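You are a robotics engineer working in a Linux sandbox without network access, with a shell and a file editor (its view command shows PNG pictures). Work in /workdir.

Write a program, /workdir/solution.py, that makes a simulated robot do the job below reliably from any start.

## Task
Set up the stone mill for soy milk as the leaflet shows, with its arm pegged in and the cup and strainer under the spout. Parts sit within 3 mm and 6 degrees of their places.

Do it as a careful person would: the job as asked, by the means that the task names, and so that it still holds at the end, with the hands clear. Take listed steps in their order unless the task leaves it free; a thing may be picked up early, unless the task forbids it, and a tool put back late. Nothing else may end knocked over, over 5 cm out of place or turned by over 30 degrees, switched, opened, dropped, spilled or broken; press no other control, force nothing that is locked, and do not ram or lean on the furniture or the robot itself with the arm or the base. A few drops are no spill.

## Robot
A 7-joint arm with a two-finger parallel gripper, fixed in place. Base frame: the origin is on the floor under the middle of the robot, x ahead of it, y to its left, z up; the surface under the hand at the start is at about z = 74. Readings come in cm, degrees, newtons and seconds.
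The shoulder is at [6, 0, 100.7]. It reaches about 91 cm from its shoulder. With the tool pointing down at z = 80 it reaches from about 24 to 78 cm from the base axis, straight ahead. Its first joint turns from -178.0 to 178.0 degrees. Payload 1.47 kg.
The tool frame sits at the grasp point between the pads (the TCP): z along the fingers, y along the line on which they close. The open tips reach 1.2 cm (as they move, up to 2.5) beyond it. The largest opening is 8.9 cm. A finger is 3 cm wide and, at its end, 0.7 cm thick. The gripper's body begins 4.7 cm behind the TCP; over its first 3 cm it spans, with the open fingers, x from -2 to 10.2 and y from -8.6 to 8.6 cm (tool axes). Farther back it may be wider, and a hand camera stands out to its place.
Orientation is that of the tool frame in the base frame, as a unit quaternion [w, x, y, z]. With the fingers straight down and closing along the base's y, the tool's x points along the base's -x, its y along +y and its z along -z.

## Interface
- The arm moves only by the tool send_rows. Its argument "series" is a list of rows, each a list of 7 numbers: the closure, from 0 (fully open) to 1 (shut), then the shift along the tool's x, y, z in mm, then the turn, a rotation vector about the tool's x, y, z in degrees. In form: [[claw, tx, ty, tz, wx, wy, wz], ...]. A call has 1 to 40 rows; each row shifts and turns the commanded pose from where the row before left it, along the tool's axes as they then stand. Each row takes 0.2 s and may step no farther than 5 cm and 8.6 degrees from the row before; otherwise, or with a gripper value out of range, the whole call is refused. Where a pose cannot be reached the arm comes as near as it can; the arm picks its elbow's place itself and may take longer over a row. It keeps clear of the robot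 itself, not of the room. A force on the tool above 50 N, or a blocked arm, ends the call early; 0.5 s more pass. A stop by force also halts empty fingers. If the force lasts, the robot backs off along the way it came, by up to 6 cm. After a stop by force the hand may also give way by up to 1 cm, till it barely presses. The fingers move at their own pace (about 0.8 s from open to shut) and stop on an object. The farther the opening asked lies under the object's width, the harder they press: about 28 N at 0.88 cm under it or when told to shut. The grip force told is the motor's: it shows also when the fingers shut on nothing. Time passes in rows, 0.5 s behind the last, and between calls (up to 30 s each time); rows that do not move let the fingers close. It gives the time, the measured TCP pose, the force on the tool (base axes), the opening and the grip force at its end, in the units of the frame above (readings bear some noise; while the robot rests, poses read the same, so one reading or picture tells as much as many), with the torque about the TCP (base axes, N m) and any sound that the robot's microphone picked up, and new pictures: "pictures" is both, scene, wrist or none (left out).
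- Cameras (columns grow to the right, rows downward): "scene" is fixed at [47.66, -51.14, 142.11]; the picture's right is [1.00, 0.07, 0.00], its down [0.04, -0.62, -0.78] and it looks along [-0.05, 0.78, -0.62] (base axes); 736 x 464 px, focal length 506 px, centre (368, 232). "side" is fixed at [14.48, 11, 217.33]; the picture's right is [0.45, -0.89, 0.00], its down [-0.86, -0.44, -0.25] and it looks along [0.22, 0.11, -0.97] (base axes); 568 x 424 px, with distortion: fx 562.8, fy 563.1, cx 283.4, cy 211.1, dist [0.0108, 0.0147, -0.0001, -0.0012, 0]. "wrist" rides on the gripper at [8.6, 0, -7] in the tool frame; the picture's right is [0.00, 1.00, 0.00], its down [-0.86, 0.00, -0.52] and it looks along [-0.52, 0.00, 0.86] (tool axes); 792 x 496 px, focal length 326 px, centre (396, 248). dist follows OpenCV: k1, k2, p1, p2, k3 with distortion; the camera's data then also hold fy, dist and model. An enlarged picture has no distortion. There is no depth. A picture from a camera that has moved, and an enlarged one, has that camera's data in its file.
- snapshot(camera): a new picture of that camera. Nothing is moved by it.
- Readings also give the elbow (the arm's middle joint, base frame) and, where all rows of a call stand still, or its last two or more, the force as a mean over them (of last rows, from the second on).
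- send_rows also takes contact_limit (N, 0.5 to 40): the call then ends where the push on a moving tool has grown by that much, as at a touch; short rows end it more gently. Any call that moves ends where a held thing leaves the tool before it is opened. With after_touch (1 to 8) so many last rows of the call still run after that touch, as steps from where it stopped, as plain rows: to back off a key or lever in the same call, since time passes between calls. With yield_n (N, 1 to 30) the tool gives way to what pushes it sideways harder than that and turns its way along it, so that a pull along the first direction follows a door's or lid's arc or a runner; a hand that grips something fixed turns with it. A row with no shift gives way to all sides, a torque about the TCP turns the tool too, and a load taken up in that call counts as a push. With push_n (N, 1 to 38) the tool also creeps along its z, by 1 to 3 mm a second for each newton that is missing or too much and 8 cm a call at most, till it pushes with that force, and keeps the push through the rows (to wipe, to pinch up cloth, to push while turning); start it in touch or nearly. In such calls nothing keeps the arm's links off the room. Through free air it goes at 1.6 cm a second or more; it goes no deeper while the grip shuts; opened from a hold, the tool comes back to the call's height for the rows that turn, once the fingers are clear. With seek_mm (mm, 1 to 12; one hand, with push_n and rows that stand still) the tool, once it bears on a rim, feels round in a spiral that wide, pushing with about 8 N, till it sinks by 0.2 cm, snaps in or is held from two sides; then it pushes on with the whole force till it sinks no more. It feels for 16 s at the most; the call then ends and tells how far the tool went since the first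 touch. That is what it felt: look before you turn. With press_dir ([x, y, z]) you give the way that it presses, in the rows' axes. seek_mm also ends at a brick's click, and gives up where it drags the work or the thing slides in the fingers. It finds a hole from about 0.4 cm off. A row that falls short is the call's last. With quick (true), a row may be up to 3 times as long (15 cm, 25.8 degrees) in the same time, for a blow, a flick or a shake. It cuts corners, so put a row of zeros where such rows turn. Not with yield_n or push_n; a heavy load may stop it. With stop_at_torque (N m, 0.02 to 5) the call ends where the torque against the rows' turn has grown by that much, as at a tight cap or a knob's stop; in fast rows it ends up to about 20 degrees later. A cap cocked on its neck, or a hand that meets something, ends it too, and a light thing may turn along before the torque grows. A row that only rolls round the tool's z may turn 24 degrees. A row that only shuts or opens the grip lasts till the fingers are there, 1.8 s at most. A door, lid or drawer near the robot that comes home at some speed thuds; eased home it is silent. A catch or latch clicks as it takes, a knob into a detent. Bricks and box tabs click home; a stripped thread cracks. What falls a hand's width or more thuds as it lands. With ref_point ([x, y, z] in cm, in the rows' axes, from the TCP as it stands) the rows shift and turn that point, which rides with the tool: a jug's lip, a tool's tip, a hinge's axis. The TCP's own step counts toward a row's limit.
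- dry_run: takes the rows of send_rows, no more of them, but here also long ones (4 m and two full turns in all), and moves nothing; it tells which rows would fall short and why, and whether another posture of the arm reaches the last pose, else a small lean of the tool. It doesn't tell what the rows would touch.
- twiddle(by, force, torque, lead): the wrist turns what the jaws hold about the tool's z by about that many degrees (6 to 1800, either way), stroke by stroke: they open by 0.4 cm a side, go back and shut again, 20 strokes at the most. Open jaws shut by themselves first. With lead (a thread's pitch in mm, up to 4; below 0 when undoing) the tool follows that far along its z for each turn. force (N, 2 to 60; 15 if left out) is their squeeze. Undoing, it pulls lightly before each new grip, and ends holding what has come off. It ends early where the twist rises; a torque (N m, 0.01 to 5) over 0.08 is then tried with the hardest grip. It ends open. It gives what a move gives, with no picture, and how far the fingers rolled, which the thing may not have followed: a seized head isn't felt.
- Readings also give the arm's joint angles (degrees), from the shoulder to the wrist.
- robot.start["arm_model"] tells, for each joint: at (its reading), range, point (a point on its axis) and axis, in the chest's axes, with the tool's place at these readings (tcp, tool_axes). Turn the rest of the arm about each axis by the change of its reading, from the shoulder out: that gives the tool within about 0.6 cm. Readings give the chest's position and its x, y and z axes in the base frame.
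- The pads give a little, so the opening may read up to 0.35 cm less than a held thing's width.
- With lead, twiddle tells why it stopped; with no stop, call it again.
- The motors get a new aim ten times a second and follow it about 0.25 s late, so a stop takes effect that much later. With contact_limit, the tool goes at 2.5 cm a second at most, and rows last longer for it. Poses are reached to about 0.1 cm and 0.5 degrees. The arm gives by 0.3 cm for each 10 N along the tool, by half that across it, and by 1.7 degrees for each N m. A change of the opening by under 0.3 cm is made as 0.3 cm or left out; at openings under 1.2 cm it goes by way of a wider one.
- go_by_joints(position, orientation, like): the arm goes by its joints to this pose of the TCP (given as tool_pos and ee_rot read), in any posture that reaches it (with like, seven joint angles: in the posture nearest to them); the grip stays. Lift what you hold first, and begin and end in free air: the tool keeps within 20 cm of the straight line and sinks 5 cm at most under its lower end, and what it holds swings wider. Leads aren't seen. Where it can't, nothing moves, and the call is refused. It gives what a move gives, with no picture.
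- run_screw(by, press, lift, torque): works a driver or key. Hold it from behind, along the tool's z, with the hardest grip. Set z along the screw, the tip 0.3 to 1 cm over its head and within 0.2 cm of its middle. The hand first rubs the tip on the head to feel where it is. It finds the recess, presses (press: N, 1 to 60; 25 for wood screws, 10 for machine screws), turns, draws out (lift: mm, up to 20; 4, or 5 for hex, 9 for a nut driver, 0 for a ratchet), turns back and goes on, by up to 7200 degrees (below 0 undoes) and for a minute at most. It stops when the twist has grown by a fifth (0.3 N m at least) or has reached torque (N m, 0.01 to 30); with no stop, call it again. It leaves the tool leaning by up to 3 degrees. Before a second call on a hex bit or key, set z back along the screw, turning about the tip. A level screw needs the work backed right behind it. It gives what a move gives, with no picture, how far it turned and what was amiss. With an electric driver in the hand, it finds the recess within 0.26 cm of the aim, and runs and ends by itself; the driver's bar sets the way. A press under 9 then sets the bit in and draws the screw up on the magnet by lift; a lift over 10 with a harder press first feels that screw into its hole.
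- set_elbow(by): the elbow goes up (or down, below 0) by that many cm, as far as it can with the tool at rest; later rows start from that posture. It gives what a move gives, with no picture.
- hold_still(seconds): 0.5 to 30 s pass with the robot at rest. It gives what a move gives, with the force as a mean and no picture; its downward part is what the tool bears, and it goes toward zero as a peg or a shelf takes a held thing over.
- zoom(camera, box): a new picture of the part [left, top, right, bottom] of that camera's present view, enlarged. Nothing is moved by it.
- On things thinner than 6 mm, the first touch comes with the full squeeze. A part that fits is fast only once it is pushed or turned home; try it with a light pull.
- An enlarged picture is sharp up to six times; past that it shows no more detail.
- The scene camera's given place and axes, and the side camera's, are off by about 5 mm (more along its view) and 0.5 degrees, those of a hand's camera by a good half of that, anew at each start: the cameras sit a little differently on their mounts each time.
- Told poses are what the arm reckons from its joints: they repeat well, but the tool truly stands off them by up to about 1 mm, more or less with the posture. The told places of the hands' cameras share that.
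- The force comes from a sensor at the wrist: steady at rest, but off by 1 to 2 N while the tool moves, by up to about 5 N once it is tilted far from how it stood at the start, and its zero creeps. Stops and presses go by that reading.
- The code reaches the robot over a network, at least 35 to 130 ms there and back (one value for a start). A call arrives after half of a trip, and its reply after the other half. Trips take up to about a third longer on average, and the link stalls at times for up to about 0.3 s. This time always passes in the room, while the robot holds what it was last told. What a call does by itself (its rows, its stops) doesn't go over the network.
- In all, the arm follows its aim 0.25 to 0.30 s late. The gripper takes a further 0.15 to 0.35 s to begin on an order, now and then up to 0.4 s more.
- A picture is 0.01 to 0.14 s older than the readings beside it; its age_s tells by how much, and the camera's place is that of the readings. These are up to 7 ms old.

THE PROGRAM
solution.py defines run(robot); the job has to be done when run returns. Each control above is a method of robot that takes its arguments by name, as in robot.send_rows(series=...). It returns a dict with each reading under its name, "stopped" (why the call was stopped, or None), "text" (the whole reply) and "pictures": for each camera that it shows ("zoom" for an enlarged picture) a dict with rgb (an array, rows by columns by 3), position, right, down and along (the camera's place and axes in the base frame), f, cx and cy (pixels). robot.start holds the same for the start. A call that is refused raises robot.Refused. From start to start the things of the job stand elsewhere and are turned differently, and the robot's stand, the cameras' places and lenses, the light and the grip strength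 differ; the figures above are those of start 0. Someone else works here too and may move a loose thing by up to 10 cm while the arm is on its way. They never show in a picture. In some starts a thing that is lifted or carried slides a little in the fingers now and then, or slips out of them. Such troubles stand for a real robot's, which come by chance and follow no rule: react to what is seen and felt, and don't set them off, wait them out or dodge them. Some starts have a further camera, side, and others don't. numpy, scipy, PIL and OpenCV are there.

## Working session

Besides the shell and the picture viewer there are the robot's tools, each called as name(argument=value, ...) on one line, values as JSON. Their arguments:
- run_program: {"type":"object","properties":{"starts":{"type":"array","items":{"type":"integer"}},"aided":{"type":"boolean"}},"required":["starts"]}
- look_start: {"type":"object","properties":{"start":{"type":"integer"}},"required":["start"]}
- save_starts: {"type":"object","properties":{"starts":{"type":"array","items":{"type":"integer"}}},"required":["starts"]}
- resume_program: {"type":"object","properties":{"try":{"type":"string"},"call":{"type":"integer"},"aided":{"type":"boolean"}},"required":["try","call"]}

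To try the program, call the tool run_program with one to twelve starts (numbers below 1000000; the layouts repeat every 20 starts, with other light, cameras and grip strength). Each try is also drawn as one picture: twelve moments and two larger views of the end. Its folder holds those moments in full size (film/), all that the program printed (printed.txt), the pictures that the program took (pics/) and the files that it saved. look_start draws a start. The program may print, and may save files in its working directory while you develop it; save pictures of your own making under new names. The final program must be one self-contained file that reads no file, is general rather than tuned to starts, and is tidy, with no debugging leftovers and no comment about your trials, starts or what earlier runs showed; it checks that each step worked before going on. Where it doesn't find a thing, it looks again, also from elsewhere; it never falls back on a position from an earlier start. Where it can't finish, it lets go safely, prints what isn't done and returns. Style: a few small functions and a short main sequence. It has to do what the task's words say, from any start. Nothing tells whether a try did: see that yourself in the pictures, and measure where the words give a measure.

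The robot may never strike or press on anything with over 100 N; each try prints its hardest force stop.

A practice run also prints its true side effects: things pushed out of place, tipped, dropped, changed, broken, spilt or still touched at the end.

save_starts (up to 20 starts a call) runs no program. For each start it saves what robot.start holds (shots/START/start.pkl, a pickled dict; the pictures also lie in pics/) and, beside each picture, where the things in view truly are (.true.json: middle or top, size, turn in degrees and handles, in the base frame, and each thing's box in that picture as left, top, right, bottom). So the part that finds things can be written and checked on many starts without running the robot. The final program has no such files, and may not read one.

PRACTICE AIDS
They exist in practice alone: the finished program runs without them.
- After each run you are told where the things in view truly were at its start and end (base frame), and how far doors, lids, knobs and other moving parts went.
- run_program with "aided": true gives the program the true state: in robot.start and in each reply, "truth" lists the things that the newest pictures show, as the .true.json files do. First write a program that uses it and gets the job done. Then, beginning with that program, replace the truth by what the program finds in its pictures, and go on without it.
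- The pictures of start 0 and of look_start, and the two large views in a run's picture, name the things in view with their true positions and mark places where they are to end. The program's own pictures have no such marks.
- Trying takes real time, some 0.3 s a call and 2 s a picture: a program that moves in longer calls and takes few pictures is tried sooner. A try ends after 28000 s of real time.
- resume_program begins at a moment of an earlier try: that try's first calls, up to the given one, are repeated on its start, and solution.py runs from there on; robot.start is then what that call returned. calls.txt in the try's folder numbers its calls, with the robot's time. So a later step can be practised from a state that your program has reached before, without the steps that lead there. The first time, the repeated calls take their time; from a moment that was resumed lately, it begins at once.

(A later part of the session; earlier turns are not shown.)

```bash
cd /workdir && cat src/d_search.py src/e_arm.py src/f_plan.py
```

```text
# ---------------------------------------------------------------- finding things

def likeness(chroma, colour):
    """From -1 to 1: how much rather the pixels are of this colour than of the others."""
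    odds = {}
    for name, (red, blue, red_spread, blue_spread, link) in COLOURS.items():
        a, b = (chroma[..., 0] - red) / red_spread, (chroma[..., 1] - blue) / blue_spread
        far = (a * a - 2 * link * a * b + b * b) / (1 - link ** 2)
        odds[name] = (1 + far / 4) ** -3 / (red_spread * blue_spread * np.sqrt(1 - link ** 2))
    anything = 0.05 + 0.03 * sum(odds.values()) + 0.3 * (odds["table"] + odds["mat"])
    own = odds[colour] * (3 if colour in ("table", "mat") else 1)
    return (own - anything) / (own + anything)


def ground_grid(centre, reach, cell, z=TABLE):
    steps = np.arange(-reach, reach + cell / 2, cell)
    return np.stack(np.broadcast_arrays(centre[0] + steps, centre[1] + steps[:, None], z), -1)


def table_white(view):
    """The commonest chroma of the surface under the camera."""
    points = ground_grid(view.eye + 15 * view.camera[:3, 2], 30, 1.5).reshape(-1, 3)
    chroma = view.chroma(view.project(points[view.shows(points)])[None])[0] + view.white
    white = np.median(chroma, 0)
    for width in np.geomspace(0.06, 0.02, 12):
        white = np.average(chroma, 0, bell(chroma - white, width).prod(1) + 1e-12)
    return white


def find_plate(corners, tone, views, masks, frame, reach):
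    """The pose within reach (x, y, heading) of the frame at which a plate's tone stands out best along its rim."""
    sides = np.roll(corners, -1, 0) - corners
    rim = np.vstack([spread(a, a + side, np.linalg.norm(side) / 10) for a, side in zip(corners, sides)])
    inward = np.repeat(unit(np.roll(sides, -1, 0)), 10, 0)
    pixels, images = np.mgrid[:792:3, :496:3].T, []
    for view in views:
        seen = view.shows(view.unproject(pixels.reshape(-1, 2), 100), masks).reshape(pixels.shape[:2])
        images.append(np.where(seen, tone(view, pixels), np.nan).astype(np.float32))
    random = np.random.default_rng(0)
    tries = random.uniform(-1, 1, (12000, 3)) * reach
    for strip in 2.5, 2, 1.5, 1, 0.7:
        poses = np.tile(np.eye(4), (len(tries), 1, 1))
        poses[:, :2, 3], poses[:, :3, :3] = tries[:, :2], Rotation.from_rotvec(tries[:, 2:] * Z, degrees=True).as_matrix()
        inner, outer = (apply(frame @ poses, rim + way * inward) for way in (strip, -strip))
        rises = [sample(image, view.project(inner) / 3) - sample(image, view.project(outer) / 3)
                 for view, image in zip(views, images)]
        contrast = np.nansum(np.clip(rises, -1, 1), 0) / (np.isfinite(rises).sum(0) + 0.5)
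        best = np.argsort(-contrast.sum(1))[:40]
        tries = np.repeat(tries[best], 50, 0) + random.normal(0, 0.6 * strip, (2000, 3))
    return frame @ poses[best[0]]


def find_furniture(basin, views, shoulder):
    """The table's frame (x along its front, y away from the robot), the two mats and the leaflet."""
    def oblong(size, z):
        return np.array([(-1, -1, 0), (1, -1, 0), (1, 1, 0), (-1, 1, 0)]) * (*size, 0) / 2 + z * Z

    ahead = shift(*basin.centre[:2], TABLE) @ turn(Z, heading_of(basin.centre - shoulder) - 90)
    table = find_plate(oblong(TABLE_SIZE, 0), lambda view, at: sample(view.logs, at)[..., 1], views, [basin],
                       ahead @ shift(y=10), (25, 22, 35))
    found = {}
    for name, side in ("rack", -1), ("mat", 1):
        found[name] = find_plate(oblong((23, 19), 1), lambda view, at: likeness(view.chroma(at), "mat"), views, [basin],
                                 table @ shift(28 * side, -10), (24, 24, 40))
    plate = np.array([(-21, 0, 0), (21, 0, 0), (21, 15.25, 26.5), (-21, 15.25, 26.5)])
    found["leaflet"] = find_plate(plate, lambda view, at: np.clip(view.chroma(at)[..., 1] / 0.07, 0, 1), views, [basin],
                                  table @ shift(y=12), (28, 16, 30))
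    return table, {name: fit(Body(SHAPES[name], T), views, [basin], (0.8, 0.6, 0.4, 0.2, 0.1, 0.1), LEVEL)
                   for name, T in found.items()}


def colour_map(points, views, colour, masks):
    """The likeness at a grid of points, over the views that show them."""
    total, count = -0.05, 0.3
    for view in views:
        seen = view.shows(points.reshape(-1, 3), masks).reshape(points.shape[:2])
        total, count = total + seen * likeness(view.chroma(view.project(points)), colour), count + seen
    return (total / count).astype(np.float32)


class Patch:
    """The colours of one view round a place, against which silhouettes of one shape are scored."""

    def __init__(self, view, shape, place, reach, masks, others):
        self.view, self.shape, self.place = view, shape, place
        self.cell = 1.3 * shape.step * view.scale(place)
        self.half, self.slack = (int(length / (1.3 * shape.step)) + 4 for length in (1.2 * shape.radius, reach))
        pixels = view.project(place) + self.cell * ground_grid((0, 0), self.half + self.slack, 1)[..., :2]
        depth, flat = view.f / view.scale(place), pixels.reshape(-1, 2)
        seen = view.shows(view.unproject(flat, max(depth - shape.radius, 1)), others)
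        seen &= view.shows(view.unproject(flat, 3 * depth), masks)
        chroma = view.chroma(pixels)
        self.maps = [(likeness(chroma, colour) * seen.reshape(pixels.shape[:2])).astype(np.float32)
                     for colour in shape.colours]
        self.weight = seen.mean() + 1e-6

    def scores(self, body, offsets):
        """Up to 1, for each offset of the body: its colours lie under its silhouette, and not round it."""
        points, middle = apply(body.pose, self.shape.skin[:, :3]), self.view.project(body.centre)
        order = np.argsort(-apply(self.view.back, points)[:, 2])
        x, y = np.clip(np.round((self.view.project(points) - middle) / self.cell) + self.half, 0, 2 * self.half)[order].T
        paint = np.zeros((2 * self.half + 1,) * 2, np.uint8)
        paint[y.astype(int), x.astype(int)] = self.shape.paint[order] + 1
        inside = np.sign(paint)
        ring = cv2.dilate(inside, np.ones((5, 5))) - inside
        parts = [(image, paint == k + 1) for k, image in enumerate(self.maps)] + [(-np.max(self.maps, 0), ring)]
        total = sum(cv2.matchTemplate(image, mask.astype(np.float32), cv2.TM_CCORR) for image, mask in parts)
        at = (self.view.project(body.centre + offsets) - self.view.project(self.place)) / self.cell + self.slack
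        return sample(total, at[None])[0] / (inside.sum() + ring.sum())


def colour_masks(shape, others):
    """The known bodies that could be taken for this shape by their colour."""
    return [body for body in others if body.shape is SHAPES["leaflet"] or any(
        likeness(np.array(COLOURS[theirs][:2]), shape.colours[0]) > -0.5 for theirs in body.shape.colours)]


def colour_support(body, views, others):
    patches = [Patch(view, body.shape, body.centre, 0, colour_masks(body.shape, others), others) for view in views]
    return np.average([patch.scores(body, np.zeros((1, 3)))[0] for patch in patches],
                      weights=[patch.weight for patch in patches])


def likely_places(shape, views, others, ground, count):
    """The places over the ground grid where the shape's first colour gathers."""
    masks, cell = colour_masks(shape, others), ground[0, 1, 0] - ground[0, 0, 0]
    blobs = []
    for height in 0.25, 0.6, 1, 1.4:
        likely = np.maximum(colour_map(ground + height * shape.radius * Z, views, shape.colours[0], masks), 0) ** 2
        narrow, wide = (cv2.GaussianBlur(likely, (0, 0), share * shape.radius / cell) for share in (0.3, 0.7))
        blobs.append(narrow - wide)
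    likely = np.max(blobs, 0)
    places, least = [], max(0.2 * likely.max(), 0.01)
    while len(places) < count and likely.max() > least:
        places.append(ground.reshape(-1, 3)[likely.argmax()])
        likely[np.linalg.norm(ground - places[-1], axis=2) < 1.2 * shape.radius] = 0
    return places


def resting_turns(name):
    yaws = [turn(Z, yaw) for yaw in range(0, 360, 15)]
    if name == "basin":
        return yaws
    if name in ("arm", "spout"):
        return [yaw @ turn(X, roll) for yaw in yaws for roll in ((0, 90) if name == "arm" else (0, 90, 180, 270))]
    return [np.eye(4), turn(X, 180)] + [yaw @ ON_EDGE for yaw in yaws]


def best_silhouette(bodies, patches, reach):
    """For each of the bodies, its score and the body shifted to where its silhouette fits best."""
    shape = bodies[0].shape
    offsets = np.mgrid[-reach:reach:15j, -reach:reach:15j, -0.5:0.5:3j].reshape(3, -1).T
    found = []
    for body in bodies:
        scores = sum(patch.weight * patch.scores(body, offsets) for patch in patches)
        scores = scores / sum(patch.weight for patch in patches) - 0.02 * abs(offsets[:, 2])
        found.append((scores.max(), Body(shape, pose(offsets[scores.argmax()]) @ body.pose)))
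    return sorted(found, key=lambda pair: -pair[0])


def guesses_at(name, place, views, others):
    """A few unlike poses in which the thing may rest at this place, with their scores and the views of it."""
    shape = SHAPES[name]
    reach = 0.8 + 0.35 * shape.radius
    bodies = [Body(shape, T @ pose(-shape.centre)) for T in resting_turns(name)]
    bodies = [Body(shape, pose(place - body.skin()[:, 2].min() * Z) @ body.pose) for body in bodies]
    middle = np.mean([body.centre for body in bodies], 0)
    patches = [Patch(view, shape, middle, 1.5 * reach + 1.5, colour_masks(shape, others), others)
               for view in views if view.shows(middle[None])[0]]
    guesses = []
    for score, body in best_silhouette(bodies, patches, reach) if patches else ():
        fresh = all(np.linalg.norm(as_step(body.back @ other.pose)[3:]) > 0.9 for _, other, _ in guesses)
        if fresh and len(guesses) < 4 or np.allclose(body.pose[:3, :3], np.eye(3)):
            guesses.append((score, body, [patch.view for patch in patches]))
    return guesses


def support(body, views, others):
    """Up to 2: how well edges and colours bear the body out."""
    return edge_support(body, views, others) + colour_support(body, views, others)


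def best_fit(bodies, views, others):
    """The support and the body that comes out best when each is fitted to its edges."""
    fitted = [fit(body, views, others, (0.35, 0.25, 0.2, 0.15, 0.1, 0.07, 0.05)) for body in bodies]
    return max(((support(body, views, others), body) for body in fitted), key=lambda pair: pair[0])


def rivals(name, body):
    """The poses that this one is easily mistaken for."""
    leaned = [body.turned(turn(axis, degrees)) for axis in (X, Y) for degrees in (-13, 13)]
    own_turns = {"pivot": [], "spout": [(Z, 180)], "arm": [(Z, 180), (X, 30), (X, -30)]}.get(name, [(X, 180)])
    return leaned + [body.turned(turn(body.pose[:3, :3] @ axis, degrees)) for axis, degrees in own_turns]


def polish(name, best, views, others):
    """Goes on to a rival pose for as long as one fits the views better."""
    for _ in range(0 if name == "basin" else 4):
        rival = best_fit(rivals(name, best[1]), views, others)
        if rival[0] < best[0] + 0.01:
            break
        best = rival
    return spun_to_holes(best[1], views, others) if name == "stone" else best


def spun_to_holes(stone, views, others):
    """The stone turned about its axis till its two holes lie on dark spots, after its support."""
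    spins, darkness = np.array([stone.pose @ turn(Z, degrees) for degrees in range(360)]), 0
    for view in views:
        for spots in apply(spins, [(3.75, 0, 3.6), (-1.4, 0, 3.6)]).swapaxes(0, 1):
            green = sample(view.logs, view.project(spots)[None])[0, :, 1]
            darkness += (np.median(green) - green) * view.shows(spots, [stone, *others])
    best = gaussian_filter1d(darkness, 4, mode="wrap").argmax()
    stone = fit(Body(stone.shape, spins[best]), views, others, (0.15, 0.1, 0.07, 0.05, 0.04))
    return support(stone, views, others), stone


def find(name, views, others, ground):
    """The best-supported body of that name on the ground grid, after its support."""
    places = likely_places(SHAPES[name], views, others, ground, 6)
    guesses = sorted((guess for place in places for guess in guesses_at(name, place, views, others)), key=lambda g: -g[0])
    fits = [(best_fit([body], showing, others), showing) for score, body, showing in guesses[:10]
            if score > guesses[0][0] - 0.3]
    fits.sort(key=lambda entry: -entry[0][0])
    return max([(0, None)] + [polish(name, *entry, others) for entry in fits[:2]], key=lambda pair: pair[0])


# ---------------------------------------------------------------- the arm's joints

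class Arm:
    """Kinematics for planning; every method takes many postures (in radians) at once."""

    def __init__(self, start):
        model = start["arm_model"]
        chest = pose(start["chest position"], np.transpose(start["chest axes"]))
        self.at = np.radians(model["at"])
        self.low, self.high = np.radians(model["range"]).T
        self.low[5] = 0  # The wrist bends one way only, so that it never flips with a load.
        self.points, self.axes = apply(chest, model["point"]), unit(model["axis"] @ chest[:3, :3].T)
        self.tool = chest @ pose(model["tcp"], Rotation.from_matrix(np.transpose(model["tool_axes"])).as_matrix())
        self.shoulder = self.points[0]

    def chain(self, postures):
        """The joints' points and axes, and the tool's pose."""
        T = np.tile(np.eye(4), (len(postures), 1, 1))
        points, axes = [], []
        for point, axis, change in zip(self.points, self.axes, (postures - self.at).T):
            points.append(T[:, :3, :3] @ point + T[:, :3, 3])
            axes.append(T[:, :3, :3] @ axis)
            joint = np.tile(np.eye(4), (len(postures), 1, 1))
            joint[:, :3, :3] = Rotation.from_rotvec(np.outer(change, axis)).as_matrix()
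            joint[:, :3, 3] = point - joint[:, :3, :3] @ point
            T = T @ joint
        return np.stack(points, 1), np.stack(axes, 1), T @ self.tool

    def links(self, postures):
        """Points along the middle of the arm, from the elbow to the hand."""
        points, _, tool = self.chain(postures)
        ends = np.concatenate([points[:, [3, 5]], apply(tool, [(0, 0, -25), (0, 0, -21)])], 1)
        return np.concatenate([ends[:, :-1] + share * np.diff(ends, axis=1) for share in np.linspace(0, 1, 6)], 1)

    def solve(self, targets, postures, rounds=30):
        """Postures near the given ones that reach the targets with the elbow up, and how awkward each is."""
        for left in range(rounds, -1, -1):
            points, axes, tool = self.chain(postures)
            miss = np.c_[(targets[:, :3, 3] - tool[:, :3, 3]) / 30,
                         Rotation.from_matrix(targets[:, :3, :3] @ tool[:, :3, :3].transpose(0, 2, 1)).as_rotvec()]
            J = np.concatenate([np.cross(axes, tool[:, None, :3, 3] - points) / 30, axes], 2).transpose(0, 2, 1)
            if left:
                inverted = np.linalg.solve(J @ J.transpose(0, 2, 1) + 1e-3 * np.eye(6), J).transpose(0, 2, 1)
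                ease = np.clip(postures, self.low + 0.5, self.high - 0.5) - postures
                ease[:, 2] -= 0.3 * postures[:, 2]
                ease *= 0.5 * (left > 6)
                step = ease + (inverted @ (miss - (J @ ease[..., None])[..., 0])[..., None])[..., 0]
                step /= np.maximum(1, abs(step).max(1, keepdims=True) / 0.5)
                postures = np.clip(postures + step, self.low + 0.1, self.high - 0.1)
        room = np.minimum(postures - self.low, self.high - postures).min(1)
        agility = np.linalg.svd(J, compute_uv=False)[:, -1]
        awkward = (np.interp(room, (0.1, 0.2, 0.45), (3, 1, 0)) + 12 * np.maximum(0.2 - agility, 0) + 0.5 * postures[:, 2] ** 2
                   + 2 * np.maximum(abs(postures[:, 4]) - 1.8, 0) + 3 * np.maximum(-0.5 - postures[:, 1], 0))
        return postures, np.where(abs(miss).max(1) < 0.003, awkward, np.inf)

    def reach(self, targets, near):
        """The best posture for each target and its cost, which counts the way from the posture near."""
        wrists = [(twist, bend, roll) for twist, bend in ((0, 1.2), (1.5, 1), (-1.5, 1)) for roll in (-1.7, 1.7)]
        headings = np.arctan2(*(targets[:, :2, 3] - self.shoulder[:2]).T[::-1])
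        seeds = np.array([(heading, 0.3, 0, 1.8, *wrist) for heading in headings for wrist in wrists])
        found, cost = self.solve(np.repeat(targets, len(wrists), 0), seeds)
        cost = (cost + 0.08 * abs(found - near).sum(1)).reshape(len(targets), -1)
        return found[cost.argmin(1) + len(wrists) * np.arange(len(targets))], cost.min(1)


# ---------------------------------------------------------------- planning

Grasp = namedtuple("Grasp", "cost tool width gap", defaults=[0.8])


class Relief:
    """The heights of everything in the room, with the wall behind the table and the cabinet at its left end."""
    CELL, CORNER = 0.15, np.array([-75, -100])

    def __init__(self, table, bodies, floor=TABLE):
        self.back, self.grown = inverse(table), {}
        self.heights = np.full((1100, 1000), floor, np.float32)
        left, rear = self.cells(apply(table, (1 - TABLE_SIZE[0] / 2, TABLE_SIZE[1] / 2 - 1, 0)))
        if bodies:
            self.heights[:left], self.heights[:, rear:] = 300, 300
        for body in bodies:
            points = apply(body.pose, np.vstack([body.shape.skin, body.shape.creases])[:, :3])
            np.maximum.at(self.heights, self.cells(points), points[:, 2])

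    def cells(self, points):
        flat = (points @ self.back[:2, :3].T + (self.back[:2, 3] - self.CORNER)) / self.CELL
        return tuple(np.clip(flat[..., k].astype(np.int32), 0, self.heights.shape[k] - 1) for k in (0, 1))

    def top(self, points, margin):
        """The height of the highest thing within the margin of each point."""
        if margin not in self.grown:
            size = 2 * round(margin / self.CELL) + 1
            kernel = cv2.getStructuringElement(cv2.MORPH_ELLIPSE if 0.3 < margin < 3 else cv2.MORPH_RECT, (size, size))
            self.grown[margin] = cv2.dilate(self.heights, kernel)
        return self.grown[margin][self.cells(points)]

    def rise(self, points, margin):
        """How far each set of points must rise to keep the margin."""
        return (self.top(points, margin) - points[..., 2]).max(-1) + 0.8 * margin

    def hand_rise(self, tools, width, limit, margins=(0.13, 0.6)):
        """How far each tool pose must rise to keep the margins of fingers and hand, exact up to the limit."""
        rise = np.full(len(tools), -np.inf)
        for stride in 9, 1:
            for points, margin in zip(hand_points(round(min(width, 8.8), 1)), margins):
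                fair = rise <= limit
                if fair.any():
                    rise[fair] = np.maximum(rise[fair], self.rise(apply(tools[fair], points[::stride]), margin))
        return rise


def pinches(shape, turned):
    """The ways in which the pads can take the shape with the tool turned like this."""
    turned = pose(shape.centre * abs(turned[:3, 1])) @ turned
    x, y, z, _, facing, _ = moved(inverse(turned), shape.skin).T
    pace, found = max(0.25, shape.radius / 10), []
    for middle in spread([x.min() - 1], [x.max() + 1], 1.3 * pace)[:, 0]:
        for tip in np.arange(z.min() + 0.45, min(z.min() + 5, z.max() + 0.7), 0.6 * pace):
            half = abs(y[(abs(x - middle) < 1.7) & (z < tip + 0.1)]).max(initial=0)
            touch = (abs(x - middle) < 1.45) & (tip - 3.5 < z) & (z < tip - 0.2) & (y < 0.05 - half) & (facing < -0.97)
            if touch.sum() > 2 and half < 3.8:
                centre = np.array([x[touch].mean(), 0, z[touch].mean()])
                extent = np.hypot(np.ptp(x[touch]), np.ptp(z[touch])) + shape.step
                lever = np.linalg.norm(apply(turned, centre) - shape.centre)
                inset = min(1.5 - abs(centre[0] - middle), tip - 0.15 - centre[2])
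                cost = 1 / extent + 0.1 * lever + 0.2 / inset + 0.05 * abs(tip - 1.3 - centre[2])
                found.append(Grasp(cost, turned @ shift(middle, 0, tip - tip_reach(2 * half)), round(2 * half, 1)))
    return found


@lru_cache(None)
def grasps(name):
    """The grasps of a part, as tool poses in its frame, in groups of one orientation."""
    leans = [turn(Y, 180 + lean) for lean in range(-165 if name in ("arm", "spout") else 0, 181, 15)]
    edgewise = [ON_EDGE @ lean for lean in leans] if name == "arm" else [ON_EDGE] * (name in PINS)
    groups = [sorted(pinches(SHAPES[name], turned), key=lambda grasp: grasp.cost) for turned in leans + edgewise]
    groups = [[grasp._replace(tool=spin @ grasp.tool @ roll) for grasp in group] for group in groups if group
              for roll in (np.eye(4), turn(Z, 180)) for spin in (SPINS if name == "stone" else SPINS[:1])]
    # The camera should look towards the end that goes in first, at the part's origin, rather than stand over it.
    return [[grasp._replace(cost=grasp.cost + 0.08 * max(inverse(grasp.tool)[0, 3], 0)) for grasp in group] for group in groups]


def stance_costs(arm, near, relief, tools):
    """The posture for each tool pose and its cost, which is infinite if the arm can't work there."""
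    tilt = np.degrees(np.arccos(np.clip(-tools[:, 2, 2], -1, 1)))
    postures, costs, fair = np.zeros((len(tools), 7)), np.full(len(tools), np.inf), tilt < 95
    if fair.any():
        postures[fair], costs[fair] = arm.reach(tools[fair], near)
        costs[relief.rise(arm.links(postures), 7.5) > 0] = np.inf
    return postures, costs + 0.008 * tilt + np.maximum(-tools[:, 2, 0], 0)


class Site:
    """The equivalent poses in which a part lies or is to lie; the hand may let it fall, or need room to approach."""

    def __init__(self, poses, shape, table, others, fall=0.0, approach=()):
        self.poses, self.fall, self.approach, self.relief = poses, fall, approach, Relief(table, others)
        self.checks = [(self.relief, np.eye(4), 0), (self.relief, np.eye(4), 2),
                       (Relief(table, [Body(shape, poses[0])]), np.eye(4), 2)]
        self.checks += [(self.relief, offset, 0) for offset in approach]

    def stances(self, arm, near, tool):
        """The cost of the arm's posture at each of the poses, or on the approach if that is worse."""
        return np.max([stance_costs(arm, near, self.relief, offset @ self.poses @ tool)[1]
                       for offset in (np.eye(4), *self.approach)], 0)

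    def rise(self, tools, grasp):
        """How far the hand must stay above the tool poses to shut and open there."""
        rise = np.zeros(len(tools))
        for relief, offset, gaps in self.checks:
            fair = rise <= self.fall
            if fair.any():
                width = grasp.width + gaps * grasp.gap
                rise[fair] = np.maximum(rise[fair], relief.hand_rise(offset @ tools[fair], width, self.fall))
        return rise

    def costs(self, grasp, among):
        """The cost of the lack of room for the hand, at the poses that are among the given ones."""
        tools, rise = self.poses @ grasp.tool, np.full(len(self.poses), np.inf)
        rise[among] = self.rise(tools[among], grasp)
        fair = rise <= self.fall
        tight = self.relief.hand_rise(tools[fair], grasp.width + 2 * grasp.gap, 1.2, (0.45, 1.5))
        rise[fair], rise[~fair] = rise[fair] + 0.5 * np.clip(tight, 0, 1.2), np.inf
        return rise


def plan_grasp(name, sites, arm, near, noise):
    """The cheapest grasp that serves at all the sites: its cost, itself, and the pose picked at each site."""
    groups = [([site.stances(arm, near, group[0].tool) + noise(len(site.poses)) for site in sites], group)
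              for group in grasps(name) if all((site.poses @ group[0].tool)[:, 2, 2].min() < 0.08 for site in sites)]
    best = 30, None, None
    for stances, group in sorted(groups, key=lambda pair: sum(map(min, pair[0]))):
        for grasp in group + [grasp._replace(cost=grasp.cost + 0.5, gap=0.45) for grasp in group]:
            total, picked = grasp.cost + sum(map(min, stances)), []
            for site, stance in zip(sites, stances):
                if total < best[0]:
                    costs = stance - stance.min()
                    costs += site.costs(grasp, total + costs < best[0])
                    total += costs.min()
                    picked.append(site.poses[costs.argmin()])
            if total < best[0]:
                best = total, grasp, picked
    return best
```

```bash
cd /workdir && cat src/g_rig.py src/h_look.py
```

```text
# ---------------------------------------------------------------- the robot and what it knows

class Trouble(Exception):
    """A step did not go as planned."""


class Rig:
    """The robot, with the poses of its tool given in the frame that its wrist camera tells."""

    def __init__(self, robot):
        self.robot, self.reading, self.arm = robot, robot.start, Arm(robot.start)
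        self.claw, self.bias, self.mounting, self.white = 0.0, np.eye(4), np.eye(4), (0, 0)
        self.table, self.things, self.mounted, self.luck = np.eye(4), {}, set(), 0.0
        self.held = self.held_name = self.grasp = self.taken_from = self.dropped = None
        self.random = np.random.default_rng(0)

    def told(self):
        w, x, y, z = self.reading["ee_rot"]
        return pose(self.reading["tool_pos"], Rotation.from_quat([x, y, z, w]).as_matrix())

    def tool(self):
        return self.told() @ self.bias

    def down(self):
        """Straight down, in the tool's axes."""
        return (-self.tool()[2, :3]).tolist()

    def posture(self):
        return np.radians(self.reading["joint angles"])

    def others(self, *names):
        return [body for name, body in self.things.items() if name not in names]

    def noise(self, count):
        """Added to costs, so that a step that has failed is tried another way."""
        return self.luck * self.random.random(count)

    def note(self, reading):
        """Takes in a reply; says whether its call ran to the end, and raises if the fingers have lost their load."""
        self.reading = self.robot.hold_still(seconds=0.5) if self.held and reading["stopped"] else reading
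        if self.held and self.reading["grip_width"] < 0.3:
            self.dropped = self.held_name
            self.unload()
            raise Trouble("it has slipped out")
        return not reading["stopped"]

    def unload(self):
        """Takes the held part to be where the fingers leave it or, if it was dropped, to lie right below that."""
        T = self.tool() @ self.held.pose
        if self.dropped == self.held_name:
            T = shift(z=Relief(self.table, self.others()).rise(apply(T, self.held.shape.creases[:, :3]), 0.45)) @ T
        self.things[self.held_name], self.held = Body(self.held.shape, T), None

    def is_at(self, target, slack):
        """Whether the tool, and all within 10 cm of it, is within about so many cm of the target."""
        return np.linalg.norm(as_step(inverse(self.tool()) @ target) * (1, 1, 1, 10, 10, 10)) < slack

    def send(self, steps, **options):
        """Runs steps (cm, radians, in the tool's axes); says whether they all ran."""
        rows = [[self.claw, *map(float, 10 * step[:3]), *map(float, np.degrees(step[3:]))] for step in steps]
        return all(self.note(self.robot.send_rows(series=rows[k:k + 40], **options)) for k in range(0, len(rows), 40))

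    def follow(self, poses, **options):
        return self.send([as_step(inverse(a) @ b) for a, b in zip(poses, poses[1:])], **options)

    def glide(self, target, pace=1.5, **options):
        """Goes straight to the target, at most pace cm to a row."""
        whole = as_step(inverse(self.tool()) @ target)
        count = int(max(np.linalg.norm(whole[:3]) / pace, np.linalg.norm(whole[3:]) / 0.07)) + 1
        return self.follow([small_move(whole * k / count) for k in range(count + 1)], **options)

    def grip(self, width):
        self.claw = float(np.clip(1 - width / OPENING, 0, 1))
        self.send([np.zeros(6)])

    def swing(self, posture):
        """Goes to a posture by the joints, or along the same way by rows if that is refused."""
        tools = self.arm.chain(np.linspace(self.posture(), posture, 41))[2]
        x, y, z, w = Rotation.from_matrix(tools[-1, :3, :3]).as_quat().tolist()
        try:
            arrived = self.note(self.robot.go_by_joints(position=tools[-1, :3, 3].tolist(), orientation=[w, x, y, z],
                                                        like=np.degrees(posture).tolist()))
        except self.robot.Refused:
            arrived = self.follow(tools)
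        if not arrived:
            raise Trouble("the arm was stopped on its way")

    def picture(self, centre, radius):
        """A wrist picture of what lies within the radius of the centre."""
        self.note(self.robot.hold_still(seconds=0.5))
        lens, size = self.robot.start["pictures"]["wrist"], np.array([792, 496])
        p = apply(inverse(self.tool() @ MOUNT @ self.mounting), centre)
        depth = max(p[2], 1)
        half = size / 2 * np.clip(lens["f"] * radius * np.linalg.norm(p) / depth ** 2 / 248, 0.2, 1)
        middle = np.clip((lens["cx"], lens["cy"]) + lens["f"] * p[:2] / depth, half, size - half)
        box = np.clip([middle - half, middle + half], 0, size).ravel().tolist()
        picture = self.robot.zoom(camera="wrist", box=box)["pictures"]["zoom"]
        view = View(picture, self.mounting, self.reading["grip_width"], self.white)
        view.hand += [Body(self.held.shape, view.tool @ self.held.pose)] if self.held else []
        self.bias = inverse(self.told()) @ view.tool
        return view


def clearance_rise(rig, relief, tools, margins=(1.5, 2.5)):
    """How far each tool pose must rise for the hand and its load to travel."""
    rise = relief.hand_rise(tools, rig.reading["grip_width"], np.inf, margins)
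    if rig.held:
        rise = np.maximum(rise, relief.rise(apply(tools @ rig.held.pose, rig.held.shape.creases[::3, :3]), margins[0]))
    return rise


def relief_of(rig):
    """The room as far as it is known; till then, whatever stands on the table is taken to be tall."""
    return Relief(rig.table, rig.others()) if "leaflet" in rig.things else Relief(rig.table, [], TALLEST)


def route_to(rig, relief, goal):
    """The lowest series of postures by which the arm gets to the goal posture clear of everything."""
    ends = np.array([rig.posture(), goal])
    tools = rig.arm.chain(ends)[2]
    outward = (tools[:, :3, 3] - rig.arm.shoulder) * (1, 1, 0)
    for drift, level in product((0, (outward - 45 * unit(outward)) / 60), (0, 3, 6, 10, 15, 20, 27, 35)):
        raised, lifts = tools.copy(), np.maximum(tools[:, 2, 3].min() + level - tools[:, 2, 3], 0)
        raised[:, :3, 3] += lifts[:, None] * (Z - drift)
        corners = [ends[0], *rig.arm.solve(raised, ends, 6)[0][lifts > 0], goal]
        legs = [(a, b, abs(b - a).max()) for a, b in zip(corners, corners[1:])]
        path = np.vstack([np.linspace(a, b, int(span / 0.015) + 2) for a, b, span in legs])
        hand = clearance_rise(rig, relief, rig.arm.chain(path)[2], (1.05, 1.8))
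        if max(hand.max(), relief.rise(rig.arm.links(path), 7.5).max()) < 0:
            return [posture for a, b, span in legs for posture in np.linspace(a, b, int(span / 0.9) + 2)[1:]]
    raise Trouble("no free way")


def lift_clear(rig, relief):
    rise = clearance_rise(rig, relief, rig.tool()[None])[0]
    if rise > 0:
        rig.glide(shift(z=min(rise + 0.5, 2)) @ rig.tool(), 0.5)
    if rise > 1.5:
        rig.glide(shift(z=min(rise - 1.5, 25)) @ rig.tool())


def travel(rig, target):
    """Takes the tool up out of wherever it is, across, and down to the target."""
    relief = relief_of(rig)
    posture, cost = rig.arm.reach(target[None], rig.posture())
    if not np.isfinite(cost[0]):
        raise Trouble("out of reach")
    lift_clear(rig, relief)
    above = shift(z=np.clip(clearance_rise(rig, relief, target[None])[0] + 0.5, 0, 25)) @ target
    for posture in route_to(rig, relief, rig.arm.solve(above[None], posture, 6)[0][0]):
        rig.swing(posture)
    if above[2, 3] > target[2, 3] + 0.1:
        rig.glide(target, contact_limit=8)
    if not rig.is_at(target, 1.2):
        raise Trouble("the tool did not get there")


# ---------------------------------------------------------------- looking

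def viewpoints(rig, centre, radius, distance, before, name, slants):
    """The best tool poses from which to see a place, or the named thing there, from a side unlike the views before."""
    relief = relief_of(rig)
    cameras = np.array([pose(centre) @ turn(Z, side) @ turn(Y, slant) @ turn(Z, roll) @ turn(X, 180) @ shift(z=-distance)
                        for side, slant, roll in product(range(0, 360, 45), slants, range(0, 360, 45))]) @ turn(X, -12)
    tools = cameras @ inverse(MOUNT)
    tools = tools[clearance_rise(rig, relief, tools) < -0.5]
    costs = stance_costs(rig.arm, rig.posture(), relief, tools)[1] + rig.noise(len(tools))
    points = rig.things[name].skin()[:, :3] if name else centre + circle(radius / 2, 0, 1)[:, :3]
    for k in np.flatnonzero(np.isfinite(costs)):
        camera = tools[k] @ MOUNT
        hidden = [body.hides(points[::len(points) // 20 + 1], camera[:3, 3]) for body in rig.others(name)]
        costs[k] += 4 * np.any(hidden, 0).mean()
        for view in before:
            costs[k] += 0.04 * max(55 - angle(view.eye - centre, camera[:3, 3] - centre), 0)
            costs[k] += 0.015 * max(85 - angle(view.camera[:3, 0], camera[:3, 0]), 0)
    return tools[np.argsort(costs)[:min(4, np.isfinite(costs).sum())]]


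def look_at(rig, centre, radius, distance, before=(), name=None, slants=(15, 35)):
    """Takes a picture from the best viewpoint that the arm gets to, farther off and more aslant if need be."""
    for farther, more in (0, ()), (6, (45,)), (14, (40, 55)):
        for tool in viewpoints(rig, centre, radius, distance + farther, before, name, slants + more):
            with suppress(Trouble):
                travel(rig, tool)
                return rig.picture(centre, radius)
    raise Trouble("no place to look from")


def views_of(rig, centre, radius, distance, count, **options):
    views = []
    for _ in range(count):
        views.append(look_at(rig, centre, radius, distance, views, **options))
    return views


def glimpse_basin(rig):
    """Finds the basin from where the hand starts, or else from high up to either side."""
    view = View(rig.robot.start["pictures"]["wrist"], width=rig.reading["grip_width"])
    ahead = heading_of(rig.tool()[:3, 3] - rig.arm.shoulder)
    for side in 0, -35, 35, -70, 70, 0:
        view.white = table_white(view)
        strength, basin = find("basin", [view], [], ground_grid(view.eye, 70, 1))
        if strength > 0.9:
            return basin
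        way = turn(Z, ahead + side)[:3, 0]
        view = look_at(rig, (rig.arm.shoulder + 36 * way) * (1, 1, 0) + TABLE * Z, 60, 52, slants=(0,))
    raise Trouble("the basin is not found")


def levelled(basin):
    return Body(basin.shape, shift(*basin.pose[:2, 3], TABLE) @ turn(Z, heading_of(basin.pose[:3, 0])))


def survey_room(rig):
    """Finds the basin, calibrates the wrist camera on it, and finds the furniture round it."""
    centre = glimpse_basin(rig).centre
    wide, close = [look_at(rig, centre, 60, 48, slants=(10,))], []
    rig.white = wide[0].white = table_white(wide[0])
    for _ in range(3):
        close.append(look_at(rig, centre, 17, 37, close, slants=(22,)))
        wide.append(rig.picture(centre, 60))
    strength, basin = find("basin", wide, [], ground_grid(centre, 25, 1))
    if strength < 0.5:
        raise Trouble("the basin is not found")
    basin, mounting = calibrate(levelled(basin), close + wide)
    if edge_support(basin, close, []) < 0.35:
        raise Trouble("the basin's edges don't fit")
    rig.mounting = mounting
    rig.table, rig.things = find_furniture(basin, wide, rig.arm.shoulder)
    rig.things["basin"] = basin


def ground_round(rig, centre, reach):
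    """A grid over the table round the centre, at the height of what a loose thing may rest on."""
    ground = ground_grid(centre, reach, 0.4)
    bases = [body for key, body in rig.things.items() if key not in SEATS or key in rig.mounted]
    ground[..., 2] = Relief(rig.table, bases).top(ground, 0.45)
    ground[(abs(apply(inverse(rig.table), ground)[..., :2]) > np.divide(TABLE_SIZE, 2)).any(2), 2] = -1e3
    return ground


def survey_parts(rig, names, centre, least=SURE):
    """Looks over the part of the table round the centre for the named parts, large ones first; says which it saw."""
    views, seen = views_of(rig, centre, 24, 42, 2, slants=(12, 24)), []
    for name in sorted(names, key=lambda key: -len(SHAPES[key].skin) * SHAPES[key].step ** 2):
        strength, body = find(name, views, rig.others(name), ground_round(rig, centre, 28))
        if strength > least:
            rig.things[name] = body
            seen.append(name)
    return seen


def presence(body, views, others):
    """Up to 1: how well the part of the body that should show has its colours."""
    likes = [0.0]
    for view in views:
        skin, paint = body.skin()[::3], body.shape.paint[::3]
        seen = (unit(view.eye - skin[:, :3]) * skin[:, 3:]).sum(1) > 0.3
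        seen[seen] = view.shows(skin[seen, :3], [body, *others])
        if seen.any():
            chroma = view.chroma(view.project(skin[seen, :3])[None])[0]
            likes += list(np.choose(paint[seen], [likeness(chroma, colour) for colour in body.shape.colours]))
    return np.mean(likes)


def borne_out(body, views, others):
    edges = edge_support(body, views, others, power=0)
    return edges > 0.5 or edges > 0.25 and edges + presence(body, views, others) > 0.6


def identified(body, views, others):
    """A stricter test, for a thing that may be anywhere."""
    likely = edge_support(body, views, others, power=0) + presence(body, views, others) > 1.05
    return borne_out(body, views, others) and (likely or support(body, views, others) > SURE)


def in_sight(body, view, others):
    return len(view.visible_edges(body, others)) > 0.08 * len(body.shape.creases)


def has_bearer(rig, name):
    return SEATS[name].on in rig.mounted | {"basin"}


def seat_of(rig, name):
    """The pose in which the part sits on its bearer: the arm, with either face up, or a thing that stands level."""
    bearer = rig.things[SEATS[name].on]
    if name == "handle":
        return bearer.pose @ turn(X, 180 * (bearer.pose[2, 2] < 0)) @ SEATS[name].pose
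    return bearer.turned(align(bearer.pose[:3, 2], Z)).pose @ SEATS[name].pose


def misfit(rig, name):
    """How far (cm, degrees) a part is from its seat, whichever of its like sides is up."""
    body, seat = rig.things[name], seat_of(rig, name)
    tilt, turned = (angle(body.pose[:3, axis], seat[:3, axis]) for axis in (2, 0))
    if name in ("pivot", "arm"):
        tilt = min(tilt, 180 - tilt)
    return np.linalg.norm(body.centre - apply(seat, body.shape.centre)), max(tilt, turned * (name not in ROUND))


def swivel_of(rig):
    """By how many degrees the mill's arm, held or not, points past the way that the leaflet shows."""
    arm = rig.things["arm"].pose if "arm" in rig.things else rig.tool() @ rig.held.pose
    return heading_of(apply(inverse(seat_of(rig, "stone")) @ arm, (8.2, 0, 0)))


def is_seated(rig, name):
    if name == "arm" and "peg" not in rig.mounted and (inverse(seat_of(rig, name)) @ rig.things[name].pose)[0, 3] > 0.15:
        return False
    if name == "handle" and abs(swivel_of(rig)) > 1.1:
        return False
    return np.less(misfit(rig, name), {"pivot": (0.45, 20), "peg": (0.28, 12), "stone": (0.28, 10)}.get(name, (0.28, 5))).all()


def swivel(rig, degrees):
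    """The move that turns things about the stone's axis."""
    return rig.things["stone"].pose @ turn(Z, degrees) @ rig.things["stone"].back


def carry_along(rig, names, move):
    for name in names:
        rig.things[name] = Body(SHAPES[name], move @ rig.things[name].pose)


def note_swivel(rig, degrees):
    carry_along(rig, rig.mounted & {"stone", "arm", "peg", "handle"}, swivel(rig, degrees))


def follow_tip(rig, name):
    """The arm or the peg, with its tip in the stone, tells how far that has been turned."""
    crossing, farthest = {"arm": ((1.9, 0, 0), 6.2), "peg": ((0, 0, 0.485), 4.1)}[name]
    x, y, z = apply(rig.things["stone"].back @ rig.things[name].pose, crossing)
    if 3.3 < np.hypot(x, y) < farthest and abs(z - 2.085) < 0.4:
        note_swivel(rig, heading_of((x, y)))


def follow_mark(rig, mark, views, others, least):
    """Looks whether the stone has been turned a little, by a body that turns with it, if that shows well enough."""
    strength, degrees = max((edge_support(Body(mark.shape, swivel(rig, degrees) @ mark.pose), views, others, 0.07), degrees)
                            for degrees in np.arange(-12, 12.1, 0.4))
    if strength > least:
        note_swivel(rig, degrees)


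def refit_bearer(rig, name, views):
    """Measures anew the thing that bears the named part; says whether it is where it was, as far as it shows."""
    on = SEATS[name].on
    if not any(in_sight(rig.things[on], view, rig.others(on)) for view in views):
        return True
    if on == "arm":
        follow_mark(rig, rig.things[on], views, rig.others(on), 0.3)
    doubt = 0.1, 0.1, 0.05, 0.002, 0.002, 0.02 if on == "arm" else 0.002
    body = fit(rig.things[on], views, rig.others(on), (0.3, 0.2, 0.1, 0.07, 0.05, 0.03), doubt)
    if not borne_out(body, views, rig.others(on)):
        return False
    rig.things[on] = body
    if on == "stone" and "peg" not in rig.mounted:
        follow_mark(rig, Body(PEG_HOLE, body.pose), views, rig.others(), 0.7)
    return True


def inspect(rig, name):
    """Measures a part closely from two sides, starting from where it is thought to be; says whether it is there."""
    for _ in range(2):
        aim, others = rig.things[name], rig.others(name)
        at_seat = has_bearer(rig, name) and misfit(rig, name)[0] < 2
        views = views_of(rig, aim.centre, max(aim.shape.radius + 2, 6 * at_seat), 17 + 1.2 * aim.shape.radius, 2, name=name)
        strength, body = polish(name, best_fit([aim], views, others), views, others)
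        if edge_support(body, views, others, power=0) < 0.6:
            rival = find(name, views, others, ground_round(rig, aim.centre, 6))
            body = rival[1] if rival[0] > max(strength, SURE) else body
        if not identified(body, views, others):
            return False
        rig.things[name] = body
        if np.linalg.norm(body.centre - aim.centre) < 2:
            break
    if name in ("arm", "peg") and "stone" in rig.mounted:
        follow_tip(rig, name)
    if at_seat:
        refit_bearer(rig, name, views)
    return True


def search(rig, name):
    """Looks for a part round where it was last, on its mat, then all over the table."""
    areas = [rig.things[key].centre for key in (name, *(mat for mat in HOMES if name in HOMES[mat])) if key in rig.things]
    for centre in areas + list(apply(rig.table, [(x, y, 0) for y in (-18, 12) for x in (0, -36, 36)])):
        with suppress(Trouble):
            if survey_parts(rig, [name], centre, 0.7) and inspect(rig, name):
                return
        rig.things.pop(name, None)
    raise Trouble("it is not found")


def follow_basin(rig, views):
    """Looks whether the basin stands where it did; if not, finds it, and moves what is mounted along with it."""
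    old, others = rig.things["basin"], rig.others("basin")
    basin = fit(best_heading(old, views, others), views, others, (0.3, 0.2, 0.1, 0.07, 0.05), LEVEL)
    if not borne_out(basin, views, others):
        strength, basin = find("basin", views, [], ground_grid(old.centre, 20, 1))
        if strength < 0.6:
            raise Trouble("the basin is not found")
        basin = fit(levelled(basin), views, [], (0.5, 0.3, 0.2, 0.1), LEVEL)
        basin = fit(best_heading(basin, views, []), views, [], (0.2, 0.1, 0.07, 0.05), LEVEL)
    if (abs(as_step(old.back @ basin.pose)) > (0.2, 0.2, 1, 1, 1, 0.01)).any():
        carry_along(rig, ["basin", *rig.mounted], basin.pose @ old.back)


def survey_mill(rig):
    """Looks over the mill, and unlists the mounted parts that are in sight but don't show in their seats."""
    views = views_of(rig, rig.things["basin"].centre, 24, 42, 3)
    follow_basin(rig, views)
    if "arm" in rig.mounted:
        follow_mark(rig, rig.things["arm"], views, rig.others("arm"), 0.3)
    for name in [name for name in SEATS if name in rig.mounted and COVERS.get(name) not in rig.mounted]:
        others = rig.others(name)
        if not has_bearer(rig, name):
            rig.mounted.remove(name)
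        elif any(in_sight(rig.things[name], view, others) for view in views):
            fits = [fit(rig.things[name], views, others, (*coarse, 0.07, 0.05), NEAR) for coarse in ((), (0.3, 0.2, 0.1))]
            body = max(fits, key=lambda rival: edge_support(rival, views, others))
            rig.things[name] = spun_to_holes(body, views, others)[1] if name == "stone" else body
            if not (borne_out(rig.things[name], views, others) and is_seated(rig, name)):
                rig.mounted.remove(name)
```

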